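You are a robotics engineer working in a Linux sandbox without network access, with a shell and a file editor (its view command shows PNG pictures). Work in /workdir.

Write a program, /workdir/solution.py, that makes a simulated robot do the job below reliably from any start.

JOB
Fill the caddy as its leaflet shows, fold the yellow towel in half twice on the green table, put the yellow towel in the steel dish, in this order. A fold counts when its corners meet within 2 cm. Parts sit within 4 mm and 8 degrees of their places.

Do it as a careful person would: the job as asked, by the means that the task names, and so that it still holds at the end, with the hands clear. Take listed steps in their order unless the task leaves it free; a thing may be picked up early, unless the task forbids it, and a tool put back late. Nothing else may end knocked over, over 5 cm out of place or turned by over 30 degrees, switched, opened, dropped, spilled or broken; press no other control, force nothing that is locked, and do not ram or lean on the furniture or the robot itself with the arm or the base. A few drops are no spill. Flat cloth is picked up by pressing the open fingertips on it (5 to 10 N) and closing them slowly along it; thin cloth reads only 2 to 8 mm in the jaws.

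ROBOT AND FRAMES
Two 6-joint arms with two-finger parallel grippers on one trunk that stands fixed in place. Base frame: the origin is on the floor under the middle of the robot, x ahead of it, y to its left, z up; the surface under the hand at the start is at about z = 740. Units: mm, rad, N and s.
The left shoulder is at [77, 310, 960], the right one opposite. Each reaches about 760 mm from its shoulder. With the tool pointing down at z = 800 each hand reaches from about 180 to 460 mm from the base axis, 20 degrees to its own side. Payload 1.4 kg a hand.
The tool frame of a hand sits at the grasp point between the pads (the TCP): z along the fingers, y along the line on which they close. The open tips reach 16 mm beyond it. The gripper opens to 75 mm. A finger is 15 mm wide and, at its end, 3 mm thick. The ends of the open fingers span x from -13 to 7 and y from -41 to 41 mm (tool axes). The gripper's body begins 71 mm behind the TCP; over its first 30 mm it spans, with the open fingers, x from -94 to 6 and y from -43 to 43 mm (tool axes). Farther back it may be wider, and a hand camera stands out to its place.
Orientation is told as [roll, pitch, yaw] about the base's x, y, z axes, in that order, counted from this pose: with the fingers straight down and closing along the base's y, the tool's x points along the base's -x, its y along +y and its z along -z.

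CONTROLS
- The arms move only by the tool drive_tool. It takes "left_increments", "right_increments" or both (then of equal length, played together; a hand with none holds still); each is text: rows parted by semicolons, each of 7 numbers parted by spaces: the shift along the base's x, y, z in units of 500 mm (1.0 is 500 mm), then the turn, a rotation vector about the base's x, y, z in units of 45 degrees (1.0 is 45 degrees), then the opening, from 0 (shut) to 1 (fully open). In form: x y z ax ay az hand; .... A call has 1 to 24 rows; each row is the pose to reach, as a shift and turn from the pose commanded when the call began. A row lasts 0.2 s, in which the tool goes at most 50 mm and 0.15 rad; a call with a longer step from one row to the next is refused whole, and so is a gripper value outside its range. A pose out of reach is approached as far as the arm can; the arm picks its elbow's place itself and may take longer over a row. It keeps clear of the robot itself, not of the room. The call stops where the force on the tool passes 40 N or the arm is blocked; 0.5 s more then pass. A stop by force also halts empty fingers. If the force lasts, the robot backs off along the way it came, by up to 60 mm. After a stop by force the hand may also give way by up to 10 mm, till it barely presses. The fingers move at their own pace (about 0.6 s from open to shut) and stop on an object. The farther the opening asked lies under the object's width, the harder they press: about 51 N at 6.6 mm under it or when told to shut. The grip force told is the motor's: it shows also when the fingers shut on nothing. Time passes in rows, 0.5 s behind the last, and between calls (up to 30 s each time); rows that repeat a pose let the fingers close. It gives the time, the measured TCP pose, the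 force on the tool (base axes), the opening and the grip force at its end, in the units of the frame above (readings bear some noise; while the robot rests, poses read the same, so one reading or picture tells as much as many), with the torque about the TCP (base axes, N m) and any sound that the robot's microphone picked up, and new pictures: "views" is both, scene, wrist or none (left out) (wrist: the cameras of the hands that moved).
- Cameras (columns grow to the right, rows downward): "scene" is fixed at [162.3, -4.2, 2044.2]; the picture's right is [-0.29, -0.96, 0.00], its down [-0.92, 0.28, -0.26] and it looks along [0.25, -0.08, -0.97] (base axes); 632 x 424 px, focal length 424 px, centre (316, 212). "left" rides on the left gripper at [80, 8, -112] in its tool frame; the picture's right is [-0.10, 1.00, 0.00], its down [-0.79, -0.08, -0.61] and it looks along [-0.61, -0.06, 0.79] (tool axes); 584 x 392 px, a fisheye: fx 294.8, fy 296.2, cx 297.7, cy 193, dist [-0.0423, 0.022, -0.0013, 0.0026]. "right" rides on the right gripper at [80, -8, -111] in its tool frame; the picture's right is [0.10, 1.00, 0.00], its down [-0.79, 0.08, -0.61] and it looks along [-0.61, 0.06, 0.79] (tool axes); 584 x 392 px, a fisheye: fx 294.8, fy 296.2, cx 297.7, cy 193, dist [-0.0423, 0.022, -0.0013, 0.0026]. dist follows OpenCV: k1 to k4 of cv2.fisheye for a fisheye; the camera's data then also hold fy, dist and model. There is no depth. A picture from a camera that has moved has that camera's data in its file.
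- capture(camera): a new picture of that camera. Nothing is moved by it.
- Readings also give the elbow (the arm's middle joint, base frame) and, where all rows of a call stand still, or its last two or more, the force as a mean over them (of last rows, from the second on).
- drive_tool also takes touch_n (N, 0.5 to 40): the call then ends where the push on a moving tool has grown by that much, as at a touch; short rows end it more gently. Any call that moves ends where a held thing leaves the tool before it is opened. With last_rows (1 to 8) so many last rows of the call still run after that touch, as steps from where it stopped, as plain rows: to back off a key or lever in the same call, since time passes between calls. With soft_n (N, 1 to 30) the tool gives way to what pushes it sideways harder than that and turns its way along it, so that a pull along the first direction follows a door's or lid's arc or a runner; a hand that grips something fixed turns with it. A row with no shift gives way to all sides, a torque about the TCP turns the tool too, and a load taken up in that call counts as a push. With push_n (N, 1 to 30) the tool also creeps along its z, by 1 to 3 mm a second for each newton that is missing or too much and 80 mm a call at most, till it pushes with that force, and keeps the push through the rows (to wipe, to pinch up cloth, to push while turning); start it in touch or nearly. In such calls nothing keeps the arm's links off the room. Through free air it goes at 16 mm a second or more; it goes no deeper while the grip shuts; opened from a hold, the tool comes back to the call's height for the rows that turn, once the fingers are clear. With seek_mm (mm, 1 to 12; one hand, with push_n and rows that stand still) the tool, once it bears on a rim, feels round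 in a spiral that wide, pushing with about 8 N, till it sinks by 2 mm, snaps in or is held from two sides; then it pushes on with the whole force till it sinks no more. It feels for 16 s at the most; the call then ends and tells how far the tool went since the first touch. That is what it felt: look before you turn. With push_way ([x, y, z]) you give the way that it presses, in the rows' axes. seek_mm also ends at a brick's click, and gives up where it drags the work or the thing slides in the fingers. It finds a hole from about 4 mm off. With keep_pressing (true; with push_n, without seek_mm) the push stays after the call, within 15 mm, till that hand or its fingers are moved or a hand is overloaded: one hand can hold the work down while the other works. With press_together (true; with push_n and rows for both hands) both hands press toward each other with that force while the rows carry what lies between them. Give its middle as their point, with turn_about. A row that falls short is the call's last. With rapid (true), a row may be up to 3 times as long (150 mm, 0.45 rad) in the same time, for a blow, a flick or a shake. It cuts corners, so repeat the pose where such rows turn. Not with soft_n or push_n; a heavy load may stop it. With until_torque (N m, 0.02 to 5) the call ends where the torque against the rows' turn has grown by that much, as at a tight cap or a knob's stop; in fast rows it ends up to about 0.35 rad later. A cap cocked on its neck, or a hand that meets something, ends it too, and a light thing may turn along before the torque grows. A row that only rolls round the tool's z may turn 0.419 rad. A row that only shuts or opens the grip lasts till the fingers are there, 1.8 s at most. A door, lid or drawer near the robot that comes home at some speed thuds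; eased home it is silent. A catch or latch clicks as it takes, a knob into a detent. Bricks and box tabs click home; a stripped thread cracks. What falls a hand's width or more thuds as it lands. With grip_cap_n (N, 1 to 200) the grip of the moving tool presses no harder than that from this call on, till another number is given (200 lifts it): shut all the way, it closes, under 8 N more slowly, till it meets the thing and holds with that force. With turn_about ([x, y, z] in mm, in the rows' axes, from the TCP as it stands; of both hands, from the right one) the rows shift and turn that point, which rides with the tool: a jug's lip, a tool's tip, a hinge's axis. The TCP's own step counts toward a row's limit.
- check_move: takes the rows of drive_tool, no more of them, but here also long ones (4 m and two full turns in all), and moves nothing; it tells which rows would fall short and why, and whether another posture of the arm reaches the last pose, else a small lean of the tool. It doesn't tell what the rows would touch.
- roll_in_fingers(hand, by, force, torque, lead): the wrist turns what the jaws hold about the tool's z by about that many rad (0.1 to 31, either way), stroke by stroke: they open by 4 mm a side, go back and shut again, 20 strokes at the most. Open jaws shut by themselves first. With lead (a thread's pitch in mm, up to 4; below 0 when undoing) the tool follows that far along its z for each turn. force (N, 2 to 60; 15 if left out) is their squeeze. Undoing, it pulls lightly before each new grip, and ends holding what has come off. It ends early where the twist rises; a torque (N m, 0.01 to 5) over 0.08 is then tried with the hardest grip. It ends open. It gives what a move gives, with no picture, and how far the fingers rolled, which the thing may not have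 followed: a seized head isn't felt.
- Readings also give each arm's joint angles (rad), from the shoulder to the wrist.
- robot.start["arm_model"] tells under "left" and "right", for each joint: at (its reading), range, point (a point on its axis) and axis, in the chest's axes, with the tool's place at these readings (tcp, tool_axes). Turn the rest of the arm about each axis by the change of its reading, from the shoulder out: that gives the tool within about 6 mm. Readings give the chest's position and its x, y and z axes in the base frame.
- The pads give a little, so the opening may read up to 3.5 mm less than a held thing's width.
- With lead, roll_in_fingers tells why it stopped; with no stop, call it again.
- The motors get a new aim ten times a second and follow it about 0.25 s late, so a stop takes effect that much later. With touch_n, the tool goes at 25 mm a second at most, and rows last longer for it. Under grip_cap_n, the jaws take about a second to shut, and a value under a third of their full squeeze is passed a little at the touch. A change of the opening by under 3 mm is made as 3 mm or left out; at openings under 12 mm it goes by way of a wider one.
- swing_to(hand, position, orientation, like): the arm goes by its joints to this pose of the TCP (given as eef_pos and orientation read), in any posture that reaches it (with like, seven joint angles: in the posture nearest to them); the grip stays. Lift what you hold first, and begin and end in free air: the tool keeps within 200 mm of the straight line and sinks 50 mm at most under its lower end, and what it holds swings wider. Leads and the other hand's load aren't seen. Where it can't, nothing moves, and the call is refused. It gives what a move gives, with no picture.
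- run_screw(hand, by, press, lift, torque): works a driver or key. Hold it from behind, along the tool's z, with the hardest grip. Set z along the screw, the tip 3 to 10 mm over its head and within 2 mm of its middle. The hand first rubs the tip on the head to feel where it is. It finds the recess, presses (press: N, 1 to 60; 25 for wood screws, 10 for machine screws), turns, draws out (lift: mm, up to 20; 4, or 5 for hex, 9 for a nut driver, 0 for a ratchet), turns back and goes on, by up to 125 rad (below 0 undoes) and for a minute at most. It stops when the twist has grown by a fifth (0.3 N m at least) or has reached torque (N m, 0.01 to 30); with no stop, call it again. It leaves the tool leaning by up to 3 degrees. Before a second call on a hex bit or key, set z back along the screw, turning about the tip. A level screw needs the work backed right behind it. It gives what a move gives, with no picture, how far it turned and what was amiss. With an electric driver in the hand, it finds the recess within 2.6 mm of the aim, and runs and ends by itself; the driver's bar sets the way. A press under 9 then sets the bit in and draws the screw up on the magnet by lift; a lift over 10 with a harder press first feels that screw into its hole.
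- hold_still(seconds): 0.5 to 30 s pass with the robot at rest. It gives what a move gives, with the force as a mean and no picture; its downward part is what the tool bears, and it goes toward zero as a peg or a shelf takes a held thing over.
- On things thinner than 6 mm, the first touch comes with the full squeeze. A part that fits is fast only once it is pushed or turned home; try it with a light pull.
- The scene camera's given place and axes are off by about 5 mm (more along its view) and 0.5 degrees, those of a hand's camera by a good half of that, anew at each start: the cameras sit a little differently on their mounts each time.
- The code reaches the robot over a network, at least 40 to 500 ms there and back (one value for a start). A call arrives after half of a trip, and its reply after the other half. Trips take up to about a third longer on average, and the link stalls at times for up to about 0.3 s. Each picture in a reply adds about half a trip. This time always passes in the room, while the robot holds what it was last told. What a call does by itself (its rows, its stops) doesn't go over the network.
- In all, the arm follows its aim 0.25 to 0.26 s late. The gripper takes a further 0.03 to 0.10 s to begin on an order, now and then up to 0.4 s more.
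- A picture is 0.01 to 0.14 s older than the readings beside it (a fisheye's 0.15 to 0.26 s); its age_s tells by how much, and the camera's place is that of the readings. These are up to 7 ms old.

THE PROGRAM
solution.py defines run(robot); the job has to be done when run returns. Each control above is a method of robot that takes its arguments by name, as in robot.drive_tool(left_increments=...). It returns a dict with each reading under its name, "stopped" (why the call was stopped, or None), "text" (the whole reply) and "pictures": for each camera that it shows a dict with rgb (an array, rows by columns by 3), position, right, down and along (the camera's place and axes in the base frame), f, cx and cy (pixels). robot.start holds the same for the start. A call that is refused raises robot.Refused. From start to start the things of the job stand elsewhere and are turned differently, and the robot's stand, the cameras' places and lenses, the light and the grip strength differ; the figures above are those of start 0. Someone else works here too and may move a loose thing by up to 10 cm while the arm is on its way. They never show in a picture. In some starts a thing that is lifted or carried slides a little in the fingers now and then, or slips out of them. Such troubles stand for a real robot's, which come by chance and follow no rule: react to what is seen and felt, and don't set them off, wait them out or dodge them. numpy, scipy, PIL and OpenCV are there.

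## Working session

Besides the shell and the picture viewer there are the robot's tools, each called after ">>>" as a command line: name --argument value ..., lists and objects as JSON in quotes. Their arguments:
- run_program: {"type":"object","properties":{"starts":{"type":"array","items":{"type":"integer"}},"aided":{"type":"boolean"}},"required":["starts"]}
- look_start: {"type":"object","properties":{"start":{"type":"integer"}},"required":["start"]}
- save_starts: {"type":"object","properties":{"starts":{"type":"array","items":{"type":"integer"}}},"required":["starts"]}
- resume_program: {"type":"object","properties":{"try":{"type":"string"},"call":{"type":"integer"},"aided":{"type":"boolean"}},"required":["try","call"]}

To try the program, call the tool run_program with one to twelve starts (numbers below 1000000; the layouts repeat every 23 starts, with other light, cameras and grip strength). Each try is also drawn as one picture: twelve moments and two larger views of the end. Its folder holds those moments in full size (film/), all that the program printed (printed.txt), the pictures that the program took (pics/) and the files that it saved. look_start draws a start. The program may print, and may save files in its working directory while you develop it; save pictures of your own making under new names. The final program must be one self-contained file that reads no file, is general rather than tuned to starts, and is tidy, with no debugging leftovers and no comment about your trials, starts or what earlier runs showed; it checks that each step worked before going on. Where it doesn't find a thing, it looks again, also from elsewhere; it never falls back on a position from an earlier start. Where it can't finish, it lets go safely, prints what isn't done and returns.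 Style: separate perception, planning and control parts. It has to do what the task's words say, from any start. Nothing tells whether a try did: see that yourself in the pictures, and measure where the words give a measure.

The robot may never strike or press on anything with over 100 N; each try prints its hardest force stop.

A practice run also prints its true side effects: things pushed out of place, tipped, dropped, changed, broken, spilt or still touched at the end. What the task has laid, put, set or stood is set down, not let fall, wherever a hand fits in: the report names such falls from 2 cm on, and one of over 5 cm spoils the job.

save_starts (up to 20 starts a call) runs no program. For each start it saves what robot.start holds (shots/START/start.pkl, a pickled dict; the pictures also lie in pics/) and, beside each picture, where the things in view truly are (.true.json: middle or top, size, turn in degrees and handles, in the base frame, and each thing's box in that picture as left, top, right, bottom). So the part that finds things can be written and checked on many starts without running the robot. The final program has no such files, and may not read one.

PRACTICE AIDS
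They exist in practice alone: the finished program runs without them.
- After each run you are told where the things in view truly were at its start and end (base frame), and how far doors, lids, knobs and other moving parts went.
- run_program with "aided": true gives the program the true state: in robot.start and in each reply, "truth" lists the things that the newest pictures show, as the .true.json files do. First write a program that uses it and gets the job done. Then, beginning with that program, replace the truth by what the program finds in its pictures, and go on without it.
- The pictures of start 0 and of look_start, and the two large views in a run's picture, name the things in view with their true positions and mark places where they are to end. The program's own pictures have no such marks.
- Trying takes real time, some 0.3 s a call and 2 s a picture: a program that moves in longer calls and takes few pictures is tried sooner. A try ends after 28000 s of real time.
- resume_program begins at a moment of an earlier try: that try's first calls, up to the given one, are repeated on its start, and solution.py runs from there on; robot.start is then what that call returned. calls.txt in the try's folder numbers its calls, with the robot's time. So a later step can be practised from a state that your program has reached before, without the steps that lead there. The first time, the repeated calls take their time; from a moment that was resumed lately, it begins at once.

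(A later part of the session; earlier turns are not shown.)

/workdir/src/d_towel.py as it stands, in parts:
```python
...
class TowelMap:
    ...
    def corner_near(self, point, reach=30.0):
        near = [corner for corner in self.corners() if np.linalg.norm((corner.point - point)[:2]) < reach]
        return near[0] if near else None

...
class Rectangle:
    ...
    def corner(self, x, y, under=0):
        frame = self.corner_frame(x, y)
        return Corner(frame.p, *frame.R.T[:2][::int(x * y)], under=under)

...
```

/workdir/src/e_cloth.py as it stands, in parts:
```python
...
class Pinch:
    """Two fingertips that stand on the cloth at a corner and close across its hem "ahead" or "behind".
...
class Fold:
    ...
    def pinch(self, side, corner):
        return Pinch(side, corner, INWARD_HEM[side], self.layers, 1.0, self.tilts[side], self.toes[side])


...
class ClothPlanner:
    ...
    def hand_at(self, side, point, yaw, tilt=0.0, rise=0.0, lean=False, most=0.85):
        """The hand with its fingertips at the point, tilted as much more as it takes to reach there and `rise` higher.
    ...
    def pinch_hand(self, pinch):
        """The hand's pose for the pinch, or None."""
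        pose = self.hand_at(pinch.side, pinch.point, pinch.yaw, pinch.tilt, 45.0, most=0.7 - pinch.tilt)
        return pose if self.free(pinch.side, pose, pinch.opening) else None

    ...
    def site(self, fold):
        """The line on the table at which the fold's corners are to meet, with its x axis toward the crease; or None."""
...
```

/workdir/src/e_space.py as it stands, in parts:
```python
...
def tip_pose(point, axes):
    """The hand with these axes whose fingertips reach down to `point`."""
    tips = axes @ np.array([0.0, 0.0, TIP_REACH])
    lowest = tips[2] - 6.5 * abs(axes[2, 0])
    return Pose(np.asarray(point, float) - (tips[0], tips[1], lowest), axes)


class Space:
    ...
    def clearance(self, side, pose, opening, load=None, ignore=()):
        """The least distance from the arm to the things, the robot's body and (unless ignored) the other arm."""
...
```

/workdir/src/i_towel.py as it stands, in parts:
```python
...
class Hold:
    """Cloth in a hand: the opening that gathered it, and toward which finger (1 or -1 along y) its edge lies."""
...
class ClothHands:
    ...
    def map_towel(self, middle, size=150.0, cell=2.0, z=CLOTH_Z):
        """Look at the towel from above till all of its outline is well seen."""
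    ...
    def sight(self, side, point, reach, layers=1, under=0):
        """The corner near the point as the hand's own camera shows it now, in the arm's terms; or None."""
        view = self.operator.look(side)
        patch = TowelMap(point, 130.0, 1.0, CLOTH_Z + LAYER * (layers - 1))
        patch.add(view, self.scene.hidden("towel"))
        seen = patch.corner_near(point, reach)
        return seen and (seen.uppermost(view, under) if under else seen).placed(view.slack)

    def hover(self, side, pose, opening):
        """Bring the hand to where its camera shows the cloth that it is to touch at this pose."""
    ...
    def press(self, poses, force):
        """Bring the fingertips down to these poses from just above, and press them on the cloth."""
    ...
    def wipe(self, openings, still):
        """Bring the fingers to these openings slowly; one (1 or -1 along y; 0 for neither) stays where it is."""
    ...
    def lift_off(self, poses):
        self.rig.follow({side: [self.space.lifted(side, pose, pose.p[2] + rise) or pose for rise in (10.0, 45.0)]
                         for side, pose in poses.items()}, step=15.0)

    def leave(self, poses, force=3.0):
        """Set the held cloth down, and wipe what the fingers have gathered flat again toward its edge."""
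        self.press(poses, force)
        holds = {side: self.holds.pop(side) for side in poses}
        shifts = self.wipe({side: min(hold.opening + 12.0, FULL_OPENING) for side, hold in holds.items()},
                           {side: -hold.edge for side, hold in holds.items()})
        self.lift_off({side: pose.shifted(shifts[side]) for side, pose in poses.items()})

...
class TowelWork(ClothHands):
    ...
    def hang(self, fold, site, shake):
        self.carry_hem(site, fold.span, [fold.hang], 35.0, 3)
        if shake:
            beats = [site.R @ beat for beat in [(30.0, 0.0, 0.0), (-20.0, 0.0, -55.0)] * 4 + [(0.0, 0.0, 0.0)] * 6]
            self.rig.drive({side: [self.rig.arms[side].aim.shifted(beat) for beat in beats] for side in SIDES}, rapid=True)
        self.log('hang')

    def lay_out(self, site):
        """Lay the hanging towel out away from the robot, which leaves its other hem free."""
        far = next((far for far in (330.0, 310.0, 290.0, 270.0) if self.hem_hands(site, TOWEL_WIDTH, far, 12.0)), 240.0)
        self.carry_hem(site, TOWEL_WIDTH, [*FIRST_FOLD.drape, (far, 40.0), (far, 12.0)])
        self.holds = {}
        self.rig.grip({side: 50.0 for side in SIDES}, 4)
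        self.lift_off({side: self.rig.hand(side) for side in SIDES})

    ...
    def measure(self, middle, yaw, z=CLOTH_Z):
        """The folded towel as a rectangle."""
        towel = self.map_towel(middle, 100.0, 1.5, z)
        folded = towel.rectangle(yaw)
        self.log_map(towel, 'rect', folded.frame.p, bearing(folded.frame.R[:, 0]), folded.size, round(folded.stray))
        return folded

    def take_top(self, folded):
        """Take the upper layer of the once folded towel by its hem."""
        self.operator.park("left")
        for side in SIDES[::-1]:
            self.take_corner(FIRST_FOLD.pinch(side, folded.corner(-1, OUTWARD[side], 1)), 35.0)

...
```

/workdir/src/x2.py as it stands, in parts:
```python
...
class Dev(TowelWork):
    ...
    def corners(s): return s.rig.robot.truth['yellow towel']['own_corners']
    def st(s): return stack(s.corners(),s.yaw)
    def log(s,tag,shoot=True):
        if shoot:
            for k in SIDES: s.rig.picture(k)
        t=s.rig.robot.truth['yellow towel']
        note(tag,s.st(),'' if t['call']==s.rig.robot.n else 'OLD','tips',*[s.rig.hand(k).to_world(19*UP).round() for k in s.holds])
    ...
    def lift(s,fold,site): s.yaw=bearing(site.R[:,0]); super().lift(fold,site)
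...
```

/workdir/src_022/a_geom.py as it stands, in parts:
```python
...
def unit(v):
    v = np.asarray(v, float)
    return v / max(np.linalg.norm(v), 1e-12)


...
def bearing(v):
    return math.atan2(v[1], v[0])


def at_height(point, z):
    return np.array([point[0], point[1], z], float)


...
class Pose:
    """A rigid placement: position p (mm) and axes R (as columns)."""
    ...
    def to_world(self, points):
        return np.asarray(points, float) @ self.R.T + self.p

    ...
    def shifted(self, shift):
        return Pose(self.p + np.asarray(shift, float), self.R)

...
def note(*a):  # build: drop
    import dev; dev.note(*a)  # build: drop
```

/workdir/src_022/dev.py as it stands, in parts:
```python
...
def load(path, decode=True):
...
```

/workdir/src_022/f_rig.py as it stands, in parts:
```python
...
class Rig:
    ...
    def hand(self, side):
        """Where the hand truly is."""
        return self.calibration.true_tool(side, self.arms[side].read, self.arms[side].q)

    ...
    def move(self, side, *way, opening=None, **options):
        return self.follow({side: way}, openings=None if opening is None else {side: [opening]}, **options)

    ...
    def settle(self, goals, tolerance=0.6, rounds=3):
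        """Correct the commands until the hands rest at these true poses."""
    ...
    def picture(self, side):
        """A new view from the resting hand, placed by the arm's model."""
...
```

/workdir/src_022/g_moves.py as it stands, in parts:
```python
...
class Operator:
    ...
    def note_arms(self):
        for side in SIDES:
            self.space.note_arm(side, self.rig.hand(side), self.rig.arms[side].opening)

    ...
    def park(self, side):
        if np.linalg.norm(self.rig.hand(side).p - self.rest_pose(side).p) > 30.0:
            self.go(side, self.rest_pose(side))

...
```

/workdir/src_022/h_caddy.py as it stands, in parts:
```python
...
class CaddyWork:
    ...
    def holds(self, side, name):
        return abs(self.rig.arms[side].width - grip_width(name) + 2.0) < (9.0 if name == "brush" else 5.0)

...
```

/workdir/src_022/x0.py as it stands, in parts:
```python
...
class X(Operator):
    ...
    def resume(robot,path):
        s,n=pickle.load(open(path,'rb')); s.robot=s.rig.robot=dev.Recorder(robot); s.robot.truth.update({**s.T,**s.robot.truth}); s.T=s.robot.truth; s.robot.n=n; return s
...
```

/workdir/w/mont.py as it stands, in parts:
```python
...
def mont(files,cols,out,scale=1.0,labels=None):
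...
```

View /workdir/w/a.png

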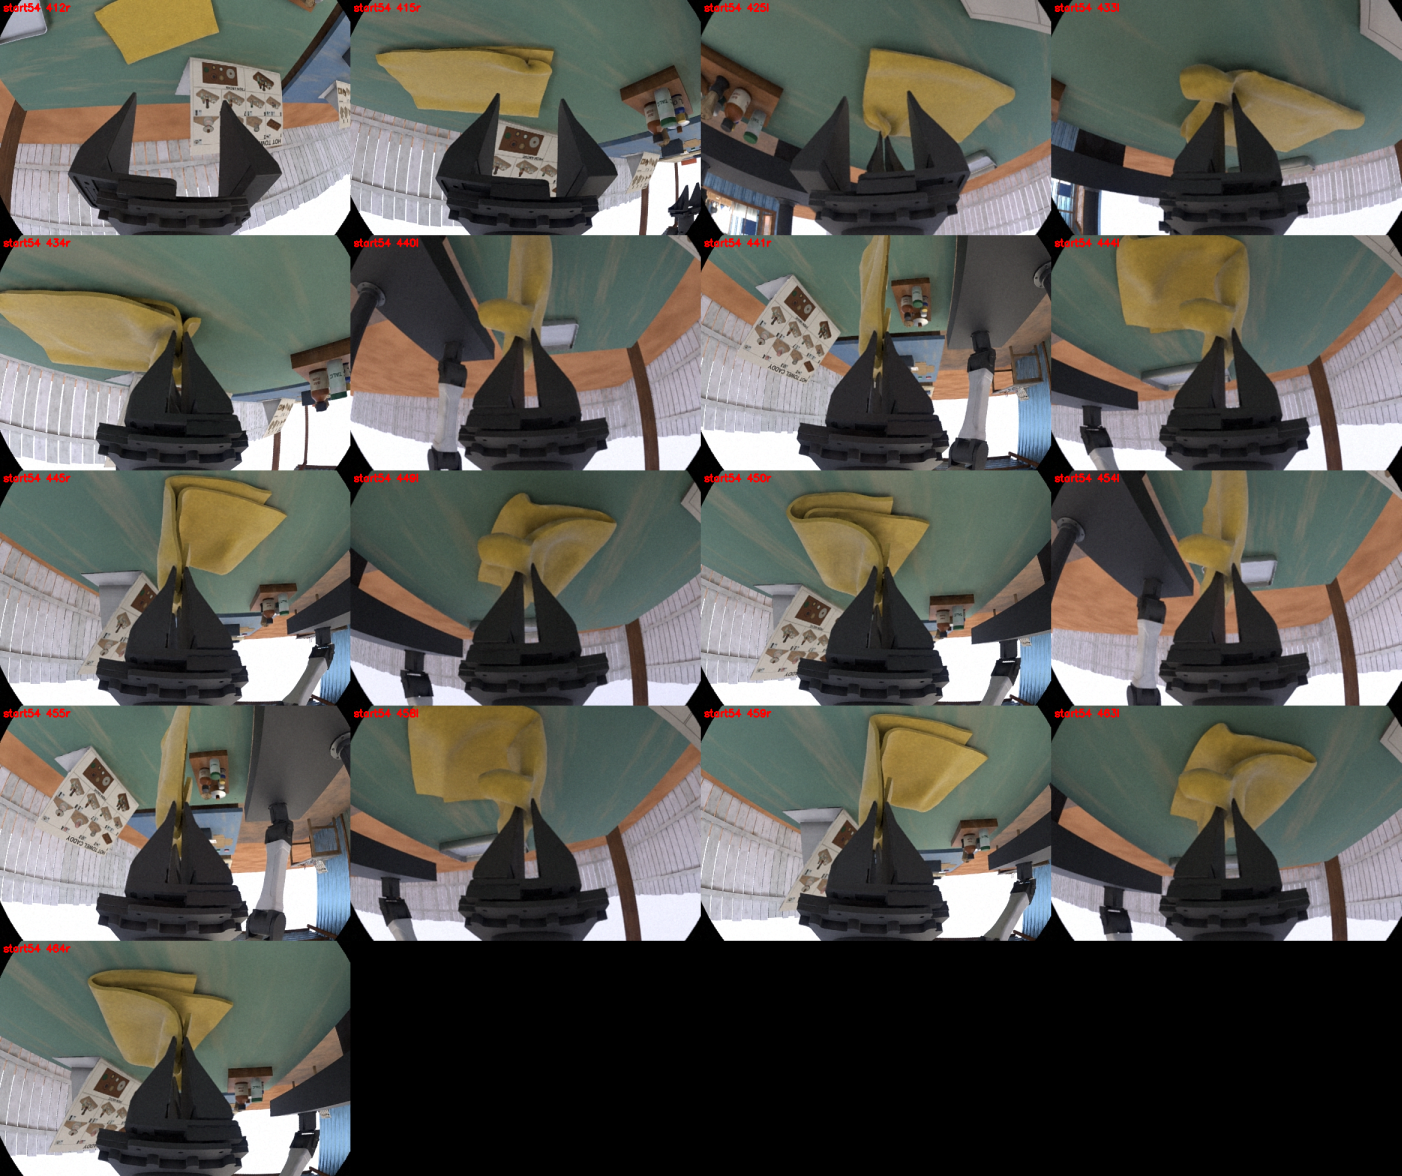

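```bash
cd /workdir; grep -n "def hand_axes" -A12 src/*.py; cat > solution.py <<'E'
import sys; sys.path.insert(0,'/workdir/src')
from x2 import *
def trial(T,side,corner,opening,out,dz,force,inset=24.,tilt=.45,hem='behind'):
    rig=T.rig
    def pose_for(c):
        along,inward=(c.ahead,c.behind) if hem=='ahead' else (c.behind,c.ahead); inward=unit(inward-(inward@along)*along)
        p=at_height(c.point+inset*along+(opening/2-out)*inward,TABLE_Z+dz/2+(0 if out>0 else 5)); L=T.planner.hand_at(side,p,bearing(along),tilt,45.)
        R=L.R; R=rot(math.asin(dz/opening)*np.cross(inward,UP))@R
        return tip_pose(p,R),inward
    P,inward=pose_for(corner); T.hover(side,P,opening); seen=T.sight(side,corner.point,60.,2)
    if seen is None: note('unseen'); return corner
    P,inward=pose_for(seen); edge=-np.sign(P.R[:,1]@inward); c0=T.st()
    T.press({side:P},force); H=rig.hand(side); note('pressed z in/out',*[H.to_world((0,-edge*k*opening/2,19))[2]-740 for k in (1,-1)],rig.arms[side].force); rig.picture(side)
    shift=T.wipe({side:opening*.5},{side:-edge*.9})[side]; rig.picture(side)
    shift=shift+T.wipe({side:0.},{side:-edge*.7})[side]
    rig.move(side,P.shifted(.6*shift+35*UP),step=12.); rig.picture(side)
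    c=np.array(T.corners()); t=rig.hand(side).to_world(19*UP); k=np.argsort(np.linalg.norm(c-t,axis=1))[:2]; Q=np.array([np.cross(inward,UP),inward,UP])
    note('TRIAL',opening,out,dz,force,'width',rig.arms[side].width,'corners rel tips',{int(i):(Q@(c[i]-t)).round() for i in sorted(k)},c0)
    T.holds[side]=Hold(opening-max(out,0),edge); T.leave({side:tip_pose(at_height(t,TABLE_Z+6),T.planner.hand_at(side,at_height(t,TABLE_Z+6),bearing(Q[0]*np.sign(Q[0]@-P.R[:,0])),tilt,45.).R)},3.)
    return seen
def run(robot):
    op,F,_=resume(robot,'/workdir/runs/022_start54/state_f1b.pkl'); T=Dev(op); op.park('left'); c=F.corner(-1,1)
    for v in ((60,10,5,14),(60,10,9,10),(45,10,6,12),(70,10,3,16)):
        c=trial(T,'right',c,*v)
    T.hover('right',T.planner.pinch_hand(SECOND_FOLD.pinch('right',c)),60); T.log('end')
E
```

```text
src/a_geom.py:61:def hand_axes(yaw, tilt=0.0, lean=0.0):
src/a_geom.py-62-    """Tool axes: fingers down, camera looking along `yaw`, tips tilted that way and leant to its left."""
src/a_geom.py-63-    return rot_z(yaw) @ rot((lean, 0.0, 0.0)) @ rot((0.0, -tilt, 0.0)) @ FINGERS_DOWN
src/a_geom.py-64-
src/a_geom.py-65-
src/a_geom.py-66-class Pose:
src/a_geom.py-67-    """A rigid placement: position p (mm) and axes R (as columns)."""
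src/a_geom.py-68-
src/a_geom.py-69-    def __init__(self, p, R):
src/a_geom.py-70-        self.p = np.array(p, float)
src/a_geom.py-71-        self.R = np.array(R, float)
src/a_geom.py-72-
src/a_geom.py-73-    def __matmul__(self, other):
```

>>> resume_program --try "022_start54" --call 333 --aided true

```text
start 54: the program crashed; ended at 571 s after 0 calls; force stops 0; side effects: none; picture: runs/029_start54/film.png
truly, at the start (base frame, mm): wooden caddy middle [250.0, 231.0, 752.0], turned -95.0 degrees; lather bowl middle [384.0, 204.0, 761.0], turned -94.0 degrees; lather brush middle [252.0, 383.0, 785.0], turned -72.0 degrees; wax stick middle [560.0, 437.0, 768.0], turned -12.0 degrees; aftershave flask middle [431.0, 91.0, 785.0], turned -108.0 degrees; talc shaker middle [447.0, 218.0, 777.0], turned -97.0 degrees; beard oil middle [537.0, 152.0, 772.0], turned -37.0 degrees; soap cake middle [513.0, 29.0, 753.0], turned 155.0 degrees; bowl lid middle [487.0, 307.0, 753.0], turned 87.0 degrees; yellow towel middle [402.0, -67.0, 758.0], its own corners [[403.0, 20.0, 743.0], [307.0, -121.0, 749.0], [417.0, -231.0, 743.0], [489.0, -41.0, 743.0]], 35% lying open; green table top [510.0, -100.0, 740.0], turned -90.0 degrees; steel dish top [345.0, -485.0, 744.0], turned -90.0 degrees; caddy leaflet middle [725.0, 228.0, 873.0], turned -95.0 degrees; steel dish middle [345.0, -485.0, 755.0], turned -90.0 degrees
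truly, at the end (base frame, mm): wooden caddy middle [280.0, 257.0, 752.0], turned -90.0 degrees; lather bowl middle [267.0, 324.0, 768.0], turned -72.0 degrees; lather brush middle [301.0, 261.0, 792.0], turned -166.0 degrees; wax stick middle [251.0, 262.0, 775.0], turned -70.0 degrees; aftershave flask middle [299.0, 214.0, 792.0], turned -115.0 degrees; talc shaker middle [265.0, 170.0, 784.0], turned -118.0 degrees; beard oil middle [247.0, 217.0, 779.0], turned -90.0 degrees; bowl lid middle [268.0, 323.0, 796.0], turned 91.0 degrees; yellow towel middle [416.0, -50.0, 746.0], its own corners [[317.0, 89.0, 743.0], [323.0, 86.0, 750.0], [327.0, -189.0, 749.0], [312.0, -184.0, 743.0]], 53% lying open; green table top [510.0, -100.0, 740.0], turned -90.0 degrees; label feeder middle [391.0, 880.0, 777.0], turned -90.0 degrees
Traceback (most recent call last):
  File "solution.py", line 24, in run
    c=trial(T,'right',c,*v)
  File "solution.py", line 10, in trial
    P,inward=pose_for(corner); T.hover(side,P,opening); seen=T.sight(side,corner.point,60.,2)
                               ~~~~~~~^^^^^^^^^^^^^^^^
  File "/workdir/src/i_towel.py", line 55, in hover
    raise Trouble(f"the {side} hand cannot get at the towel")
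g_moves.Trouble: the right hand cannot get at the towel
```

```bash
cd /workdir; sed -n 76,110p src/e_space.py; sed -i "s/c=F.corner(-1,1)/c=F.corner(-1,-1)/; s/hem='behind'/hem='ahead'/; s/SECOND_FOLD.pinch('right',c)/Pinch('right',c,'ahead',2,1.,.45)/" solution.py; cd /tmp/rp; cat > t.py <<'E'
import sys; sys.path.insert(0,'/workdir/src')
from x2 import *
op,n,tr,F,_=pickle.load(open('/workdir/runs/022_start54/state_f1b.pkl','rb')); T=Dev(op); op.note_arms()
for xy,hem in (((-1,1),'behind'),((-1,-1),'ahead')):
    c=F.corner(*xy); print(c.point,c.ahead,c.behind); P=T.planner.pinch_hand(Pinch('right',c,hem,2,1.,.45)); print(P and op.space.clearance('right',P,60,ignore=('towel',)))
E
python t.py
```

```text
    def note_arm(self, side, pose, opening):
        self.arms[side] = self.balls(side, pose, opening)

    @staticmethod
    def gap(first, second):
        """The least distance between two arms' balls, less the berth that the robot itself gives their links."""
        radii = [balls[:, 3] + 14.0 * (balls[:, 3] > 30.0) for balls in (first, second)]
        return float(np.min(distance.cdist(first[:, :3], second[:, :3]) - radii[0][:, None] - radii[1]))

    def clearance(self, side, pose, opening, load=None, ignore=()):
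        """The least distance from the arm to the things, the robot's body and (unless ignored) the other arm."""
        balls = self.balls(side, pose, opening, load)
        gaps = [min(thing.gap(balls) for thing in self.body)]
        if gaps[0] < 35.0:
            as_read = self.balls(side, self.calibration.reading_for(side, pose), opening)
            gaps.append(min(thing.gap(as_read) for thing in self.body) - 6.0)
        gaps += [thing.gap(balls) for name, thing in self.scene.things.items() if name not in ignore]
        bulky = balls[balls[:, 3] > 5.0]
        gaps.append(np.min(bulky[:, 2] - bulky[:, 3]) - TABLE_Z)
        if other(side) in self.arms and "arm" not in ignore:
            gaps.append(self.gap(balls, self.arms[other(side)]) - 10.0)
        return float(min(gaps))

    def lifted(self, side, pose, z):
        """The pose at another height, drawn back toward the shoulder as far as reach demands."""
        back = -heading(self.kinematics[side].azimuth(pose.p))
        for retreat in np.arange(0.0, 200.0, 12.0):
            trial = Pose(at_height(pose.p + retreat * back, z), pose.R)
            if self.reaches(side, trial, 0.07):
                return trial
        return None

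    def sweep(self, side, start, end):
        """Poses on the way that the joints take from one pose to another, with the height kept even."""
        kinematics = self.kinematics[side]
[308.8  87.9 743. ] [ 0. -1.  0.] [1. 0. 0.]
None
[ 309.  -196.5  743. ] [1. 0. 0.] [-0.  1.  0.]
None
```

```bash
cd /workdir; sed -i "s/tilt=.45/tilt=.1/; s/2,1.,.45)/2,1.,.1)/" solution.py; cd /tmp/rp; sed -i 's/,.45))/,.1))/' t.py; python t.py
```

```text
[308.8  87.9 743. ] [ 0. -1.  0.] [1. 0. 0.]
41.27365908775894
[ 309.  -196.5  743. ] [1. 0. 0.] [-0.  1.  0.]
41.462466762367086
```

>>> resume_program --try "022_start54" --call 333 --aided true

```text
start 54: the program ran to its end; ended at 686 s after 87 calls; force stops 0; side effects: none; picture: runs/030_start54/film.png
truly, at the start (base frame, mm): wooden caddy middle [250.0, 231.0, 752.0], turned -95.0 degrees; lather bowl middle [384.0, 204.0, 761.0], turned -94.0 degrees; lather brush middle [252.0, 383.0, 785.0], turned -72.0 degrees; wax stick middle [560.0, 437.0, 768.0], turned -12.0 degrees; aftershave flask middle [431.0, 91.0, 785.0], turned -108.0 degrees; talc shaker middle [447.0, 218.0, 777.0], turned -97.0 degrees; beard oil middle [537.0, 152.0, 772.0], turned -37.0 degrees; soap cake middle [513.0, 29.0, 753.0], turned 155.0 degrees; bowl lid middle [487.0, 307.0, 753.0], turned 87.0 degrees; yellow towel middle [402.0, -67.0, 758.0], its own corners [[403.0, 20.0, 743.0], [307.0, -121.0, 749.0], [417.0, -231.0, 743.0], [489.0, -41.0, 743.0]], 35% lying open; green table top [510.0, -100.0, 740.0], turned -90.0 degrees; steel dish top [345.0, -485.0, 744.0], turned -90.0 degrees; caddy leaflet middle [725.0, 228.0, 873.0], turned -95.0 degrees; steel dish middle [345.0, -485.0, 755.0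], turned -90.0 degrees
truly, at the end (base frame, mm): wooden caddy middle [280.0, 257.0, 752.0], turned -90.0 degrees; lather bowl middle [267.0, 324.0, 768.0], turned -72.0 degrees; lather brush middle [301.0, 261.0, 792.0], turned -166.0 degrees; wax stick middle [251.0, 262.0, 775.0], turned -70.0 degrees; aftershave flask middle [299.0, 214.0, 792.0], turned -115.0 degrees; talc shaker middle [265.0, 170.0, 784.0], turned -118.0 degrees; beard oil middle [247.0, 217.0, 779.0], turned -90.0 degrees; bowl lid middle [268.0, 323.0, 796.0], turned 91.0 degrees; yellow towel middle [396.0, -79.0, 747.0], its own corners [[305.0, 65.0, 743.0], [303.0, 47.0, 750.0], [309.0, -215.0, 743.0], [294.0, -200.0, 743.0]], 52% lying open; green table top [510.0, -100.0, 740.0], turned -90.0 degrees; steel dish top [345.0, -485.0, 744.0], turned -90.0 degrees; steel dish middle [345.0, -485.0, 755.0], turned -90.0 degrees; label feeder middle [391.0, 880.0, 777.0], turned -90.0 degrees
```

```bash
cd /workdir; cat runs/030_start54/dbg.txt | cut -c1-220; cat > w/crop.py <<'E'
import sys; sys.path.insert(0,'/workdir/src'); sys.path.insert(0,'/workdir/w')
import dev,cv2; from mont import mont
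# crop.py run from to cols cams [x0 y0 x1 y1 scale]
a,b,cols=map(int,sys.argv[2:5]); cams=sys.argv[5]; x0,y0,x1,y1,sc=[float(v) for v in sys.argv[6:11]] or (190,70,410,220,1.5); ims=[];lab=[]
for run in sys.argv[1].split(','):
  for n,name,kw,r in dev.load(f'/workdir/runs/{run}/log.pkl',False):
    for c,p in r['pictures'].items():
        if a<=n<=b and c[0] in cams: ims.append(cv2.resize(cv2.imdecode(p['rgb'],1)[int(y0):int(y1),int(x0):int(x1),::-1],None,fx=sc,fy=sc,interpolation=cv2.INTER_CUBIC)); lab.append(f'{run[-2:]} {n}{c[0]}')
mont(ims,cols,'/workdir/w/a.png',scale=1,labels=lab); print(len(ims))
E
cd /tmp/rp; python /workdir/w/crop.py 030_start54 334 415 4 r
```

```text
339 pressed z in/out 2.48 -1.69 [-0.2 -1.1 12. ]
348 TRIAL 60 10 5 14 width 5.0 corners rel tips {2: array([1., 4., 8.]), 3: array([-11.,   4.,   3.])} pairs [317,89,743][6,-3,7] [312,-184,743][15,-5,6]
360 pressed z in/out 5.74 -1.44 [-0.3 -0.7  9.5]
369 TRIAL 60 10 9 10 width 7.0 corners rel tips {2: array([3., 3., 7.]), 3: array([-12.,   3.,   1.])} pairs [313,80,743][2,-11,7] [306,-187,743][15,-4,4]
381 pressed z in/out 3.22 -1.71 [-1.3  0.7 10.6]
390 TRIAL 45 10 6 12 width 6.6 corners rel tips {2: array([4., 4., 7.]), 3: array([-12.,   4.,  -1.])} pairs [309,74,743][0,-15,7] [302,-193,743][14,-7,1]
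401 pressed z in/out 2.24 -0.06 [-0.8 -1.1 14.5]
410 TRIAL 70 10 3 16 width 7.7 corners rel tips {2: array([-2.,  5.,  2.]), 3: array([-18.,   3.,   8.])} pairs [307,70,743][-1,-16,7] [300,-192,743][12,-9,1]
420 end pairs [305,65,743][-2,-18,7] [309,-215,743][-15,15,0]  tips
16
```

View /workdir/w/a.png

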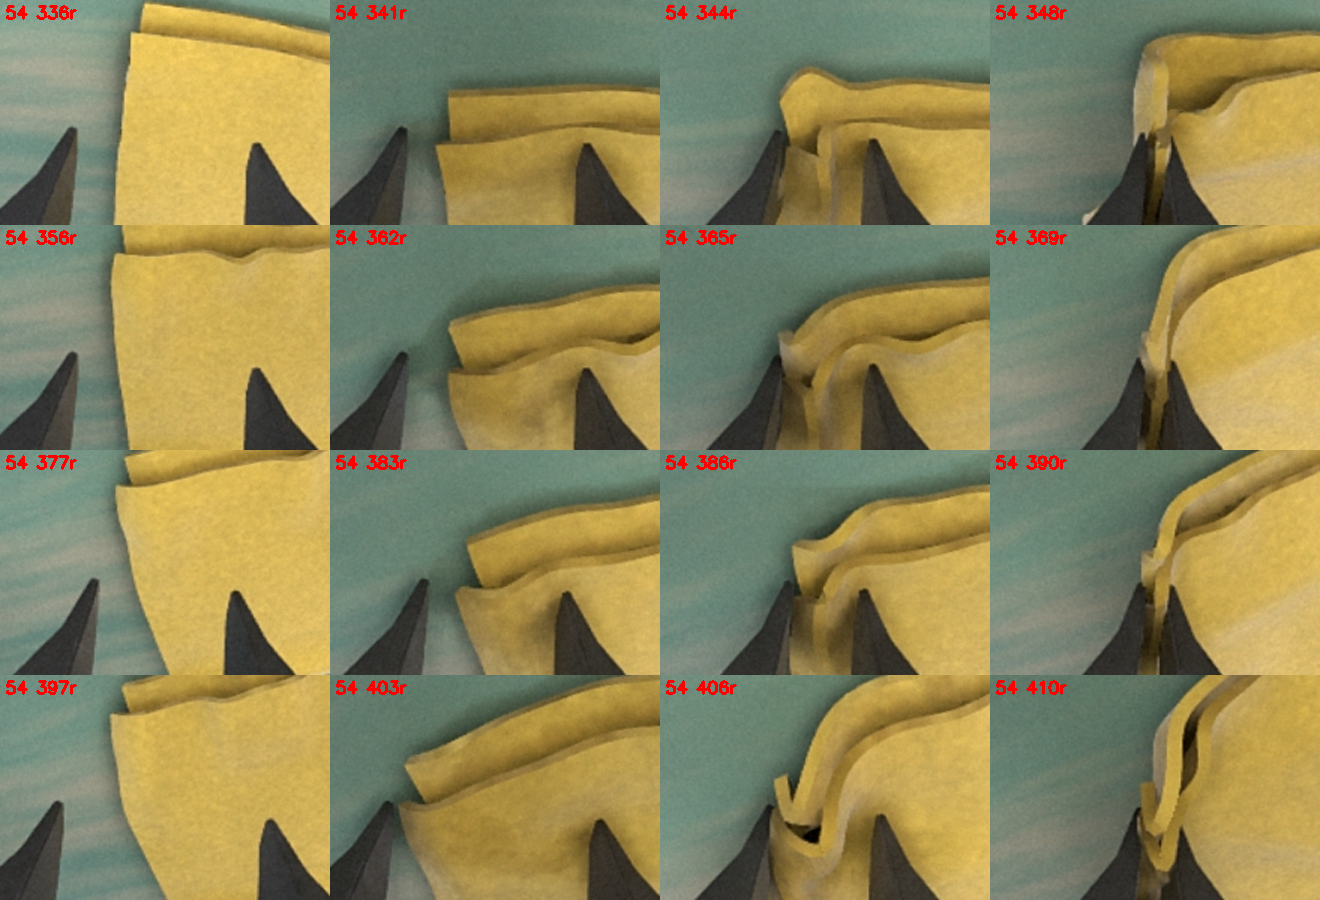

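```bash
cd /workdir; cat > solution.py <<'E'
import sys; sys.path.insert(0,'/workdir/src')
from x2 import *
def trial(T,side,corner,layers,opening,out,dz,force,release,inset=24.,tilt=.1,hem='ahead'):
    rig=T.rig
    def pose_for(c):
        along,inward=(c.ahead,c.behind) if hem=='ahead' else (c.behind,c.ahead); inward=unit(inward-(inward@along)*along)
        p=at_height(c.point+inset*along+(opening/2-out)*inward,TABLE_Z+dz/2); L=T.planner.hand_at(side,p,bearing(along),tilt,45.)
        R=rot(math.asin(dz/opening)*np.cross(inward,UP))@L.R
        return tip_pose(p,R),inward,L
    P,inward,L=pose_for(corner); T.hover(side,P,opening); seen=T.sight(side,corner.point,60.,layers)
    if seen is None: note('unseen'); return corner
    P,inward,L=pose_for(seen); edge=-np.sign(P.R[:,1]@inward); c0=np.array(T.corners()); Q=np.array([np.cross(inward,UP),inward,UP])
    T.press({side:P},force); H=rig.hand(side); z=[H.to_world((0,-edge*k*opening/2,19))[2]-740 for k in (1,-1)]
    shift=T.wipe({side:0.},{side:-edge*.9})[side]
    rig.move(side,P.shifted(.6*shift+35*UP),step=12.); rig.picture(side); w=rig.arms[side].width
    c=np.array(T.corners()); t=rig.hand(side).to_world(19*UP); k=sorted(np.argsort(np.linalg.norm(c-t,axis=1))[:layers])
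    down=tip_pose(at_height(t-12*inward,TABLE_Z+4),L.R)
    if release=='wipe': T.holds[side]=Hold(opening-out,edge); T.leave({side:down},3.)
    else:
        rig.move(side,down.shifted(6*UP)); rig.settle({side:down.shifted(release*UP)},1.,2); sh=T.wipe({side:55.},{side:-edge})[side]; rig.picture(side); T.lift_off({side:down.shifted(sh)})
    T.hover(side,P,opening); after=T.sight(side,seen.point,60.,layers) or seen; c1=np.array(T.corners())
    note('TRIAL',layers,opening,out,dz,force,release,'z',np.array(z),'width',w,'held',[(Q@(c[i]-t)).round() for i in k],'after',[(Q@(c1[i]-t+12*inward)).round() for i in k],'moved',(Q@(c1-c0).T).T[:,:2].round().tolist())
    return after
def run(robot):
    op,F,_=resume(robot,'/workdir/runs/022_start54/state_f1b.pkl'); T=Dev(op); op.park('left'); c=F.corner(-1,-1)
    for v in ((52,10,7,11,1.),(52,10,7,11,12.)):
        c=trial(T,'right',c,2,*v)
    F=T.measure(F.frame.p,0.); T.take_top(F); site=Pose((300,-60,CLOTH_Z),np.eye(3)); T.lift(FIRST_FOLD,site); T.hang(FIRST_FOLD,site,False); T.lay_out(site)
    M=T.map_towel(site.to_world((180,0,0))); c=M.corner_near(site.to_world((20,-139,0)),90.)
    for v in ((48,10,4,8,1.),(48,10,4,8,'wipe'),(40,10,3,8,1.),(56,10,6,7,1.),(48,10,2,10,1.)):
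        c=trial(T,'right',c,1,*v,inset=16.)
E
```

```text
(no output)
```

>>> resume_program --try "022_start54" --call 333 --aided true

```text
start 54: the program ran to its end; ended at 847 s after 188 calls; force stops 0; side effects: none; picture: runs/031_start54/film.png
truly, at the start (base frame, mm): wooden caddy middle [250.0, 231.0, 752.0], turned -95.0 degrees; lather bowl middle [384.0, 204.0, 761.0], turned -94.0 degrees; lather brush middle [252.0, 383.0, 785.0], turned -72.0 degrees; wax stick middle [560.0, 437.0, 768.0], turned -12.0 degrees; aftershave flask middle [431.0, 91.0, 785.0], turned -108.0 degrees; talc shaker middle [447.0, 218.0, 777.0], turned -97.0 degrees; beard oil middle [537.0, 152.0, 772.0], turned -37.0 degrees; soap cake middle [513.0, 29.0, 753.0], turned 155.0 degrees; bowl lid middle [487.0, 307.0, 753.0], turned 87.0 degrees; yellow towel middle [402.0, -67.0, 758.0], its own corners [[403.0, 20.0, 743.0], [307.0, -121.0, 749.0], [417.0, -231.0, 743.0], [489.0, -41.0, 743.0]], 35% lying open; green table top [510.0, -100.0, 740.0], turned -90.0 degrees; steel dish top [345.0, -485.0, 744.0], turned -90.0 degrees; caddy leaflet middle [725.0, 228.0, 873.0], turned -95.0 degrees; steel dish middle [345.0, -485.0, 755.0], turned -90.0 degrees
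truly, at the end (base frame, mm): wooden caddy middle [280.0, 257.0, 752.0], turned -90.0 degrees; lather bowl middle [267.0, 324.0, 768.0], turned -72.0 degrees; lather brush middle [301.0, 261.0, 792.0], turned -166.0 degrees; wax stick middle [251.0, 262.0, 775.0], turned -70.0 degrees; aftershave flask middle [299.0, 214.0, 792.0], turned -115.0 degrees; talc shaker middle [265.0, 170.0, 784.0], turned -118.0 degrees; beard oil middle [247.0, 217.0, 779.0], turned -90.0 degrees; bowl lid middle [268.0, 323.0, 796.0], turned 91.0 degrees; yellow towel middle [516.0, -72.0, 747.0], its own corners [[308.0, -9.0, 743.0], [552.0, 54.0, 748.0], [592.0, -189.0, 753.0], [409.0, -261.0, 747.0]], 74% lying open; green table top [510.0, -100.0, 740.0], turned -90.0 degrees; steel dish middle [345.0, -485.0, 755.0], turned -90.0 degrees; label feeder middle [391.0, 880.0, 777.0], turned -90.0 degrees
```

```bash
cd /workdir; cat runs/031_start54/dbg.txt | cut -c1-250 | sed 's/array//g'; cd /tmp/rp; python /workdir/w/crop.py 031_start54 334 530 6 r 160 20 440 220 0.85
```

```text
354 TRIAL 2 52 10 7 11 1.0 z [ 4.6 -1.3] width 5.9 held [([6., 2., 7.]), ([-6.,  2., -0.])] after [([  0., -18., -31.]), ([-15., -13., -34.])] moved [[-4.0, -8.0], [-7.0, -14.0], [2.0, -3.0], [2.0, -1.0]]
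375 TRIAL 2 52 10 7 11 12.0 z [ 4.3 -1.5] width 6.9 held [([ 1.,  3., 12.]), ([-15.,  -6.,  17.])] after [([  2., -32., -33.]), ([-21., -31., -33.])] moved [[1.0, -5.0], [3.0, -16.0], [1.0, -17.0], [-5.0, -16.0]]
381 rect pairs [311,76,743][-1,-18,7] [322,-208,743][-20,11,0] [400.4 -72.5 743. ] -0.02 [199.8 289.8] 4
384 sight right (([13.1,  4. ,  0.2]), 0.0)
389 pinch right 40.0 4.0 tilt 11.4 width 5.9
392 sight left (([ -8.6, -41.2,  -0.2]), 0.0)
397 pinch left 40.0 4.0 tilt 0.0 width 3.8
404 hang pairs [277,59,791][-11,7,335] [293,-207,823][-36,22,305]  tips [ 268. -169. 1144.] [ 269.   57. 1143.]
441 TRIAL 1 48 10 4 8 1.0 z [ 2.3 -1.4] width 2.6 held [([ 5.,  3., 20.])] after [([ -4., -25., -31.])] moved [[-7.0, -16.0], [-5.0, -1.0], [0.0, 0.0], [6.0, -14.0]]
460 TRIAL 1 48 10 4 8 wipe z [ 2.3 -1.5] width 2.6 held [([ 1.,  2., 16.])] after [([ -6., -25., -33.])] moved [[-10.0, -15.0], [-6.0, -0.0], [3.0, -2.0], [3.0, -12.0]]
479 TRIAL 1 40 10 3 8 1.0 z [ 1.7 -1.4] width 2.6 held [([-5.,  1., 17.])] after [([-12., -23., -29.])] moved [[-14.0, -17.0], [-10.0, -1.0], [2.0, -3.0], [1.0, -17.0]]
500 TRIAL 1 56 10 6 7 1.0 z [ 4.2 -1.4] width 2.7 held [([ 4., -0., 21.])] after [([ -5., -37., -29.])] moved [[-16.0, -23.0], [-12.0, -2.0], [7.0, -4.0], [4.0, -15.0]]
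521 TRIAL 1 48 10 2 10 1.0 z [ 0.4 -1.8] width 2.6 held [([ 2.,  0., 20.])] after [([-11., -25., -26.])] moved [[0.0, 0.0], [0.0, 0.0], [1.0, -0.0], [0.0, -8.0]]
35
```

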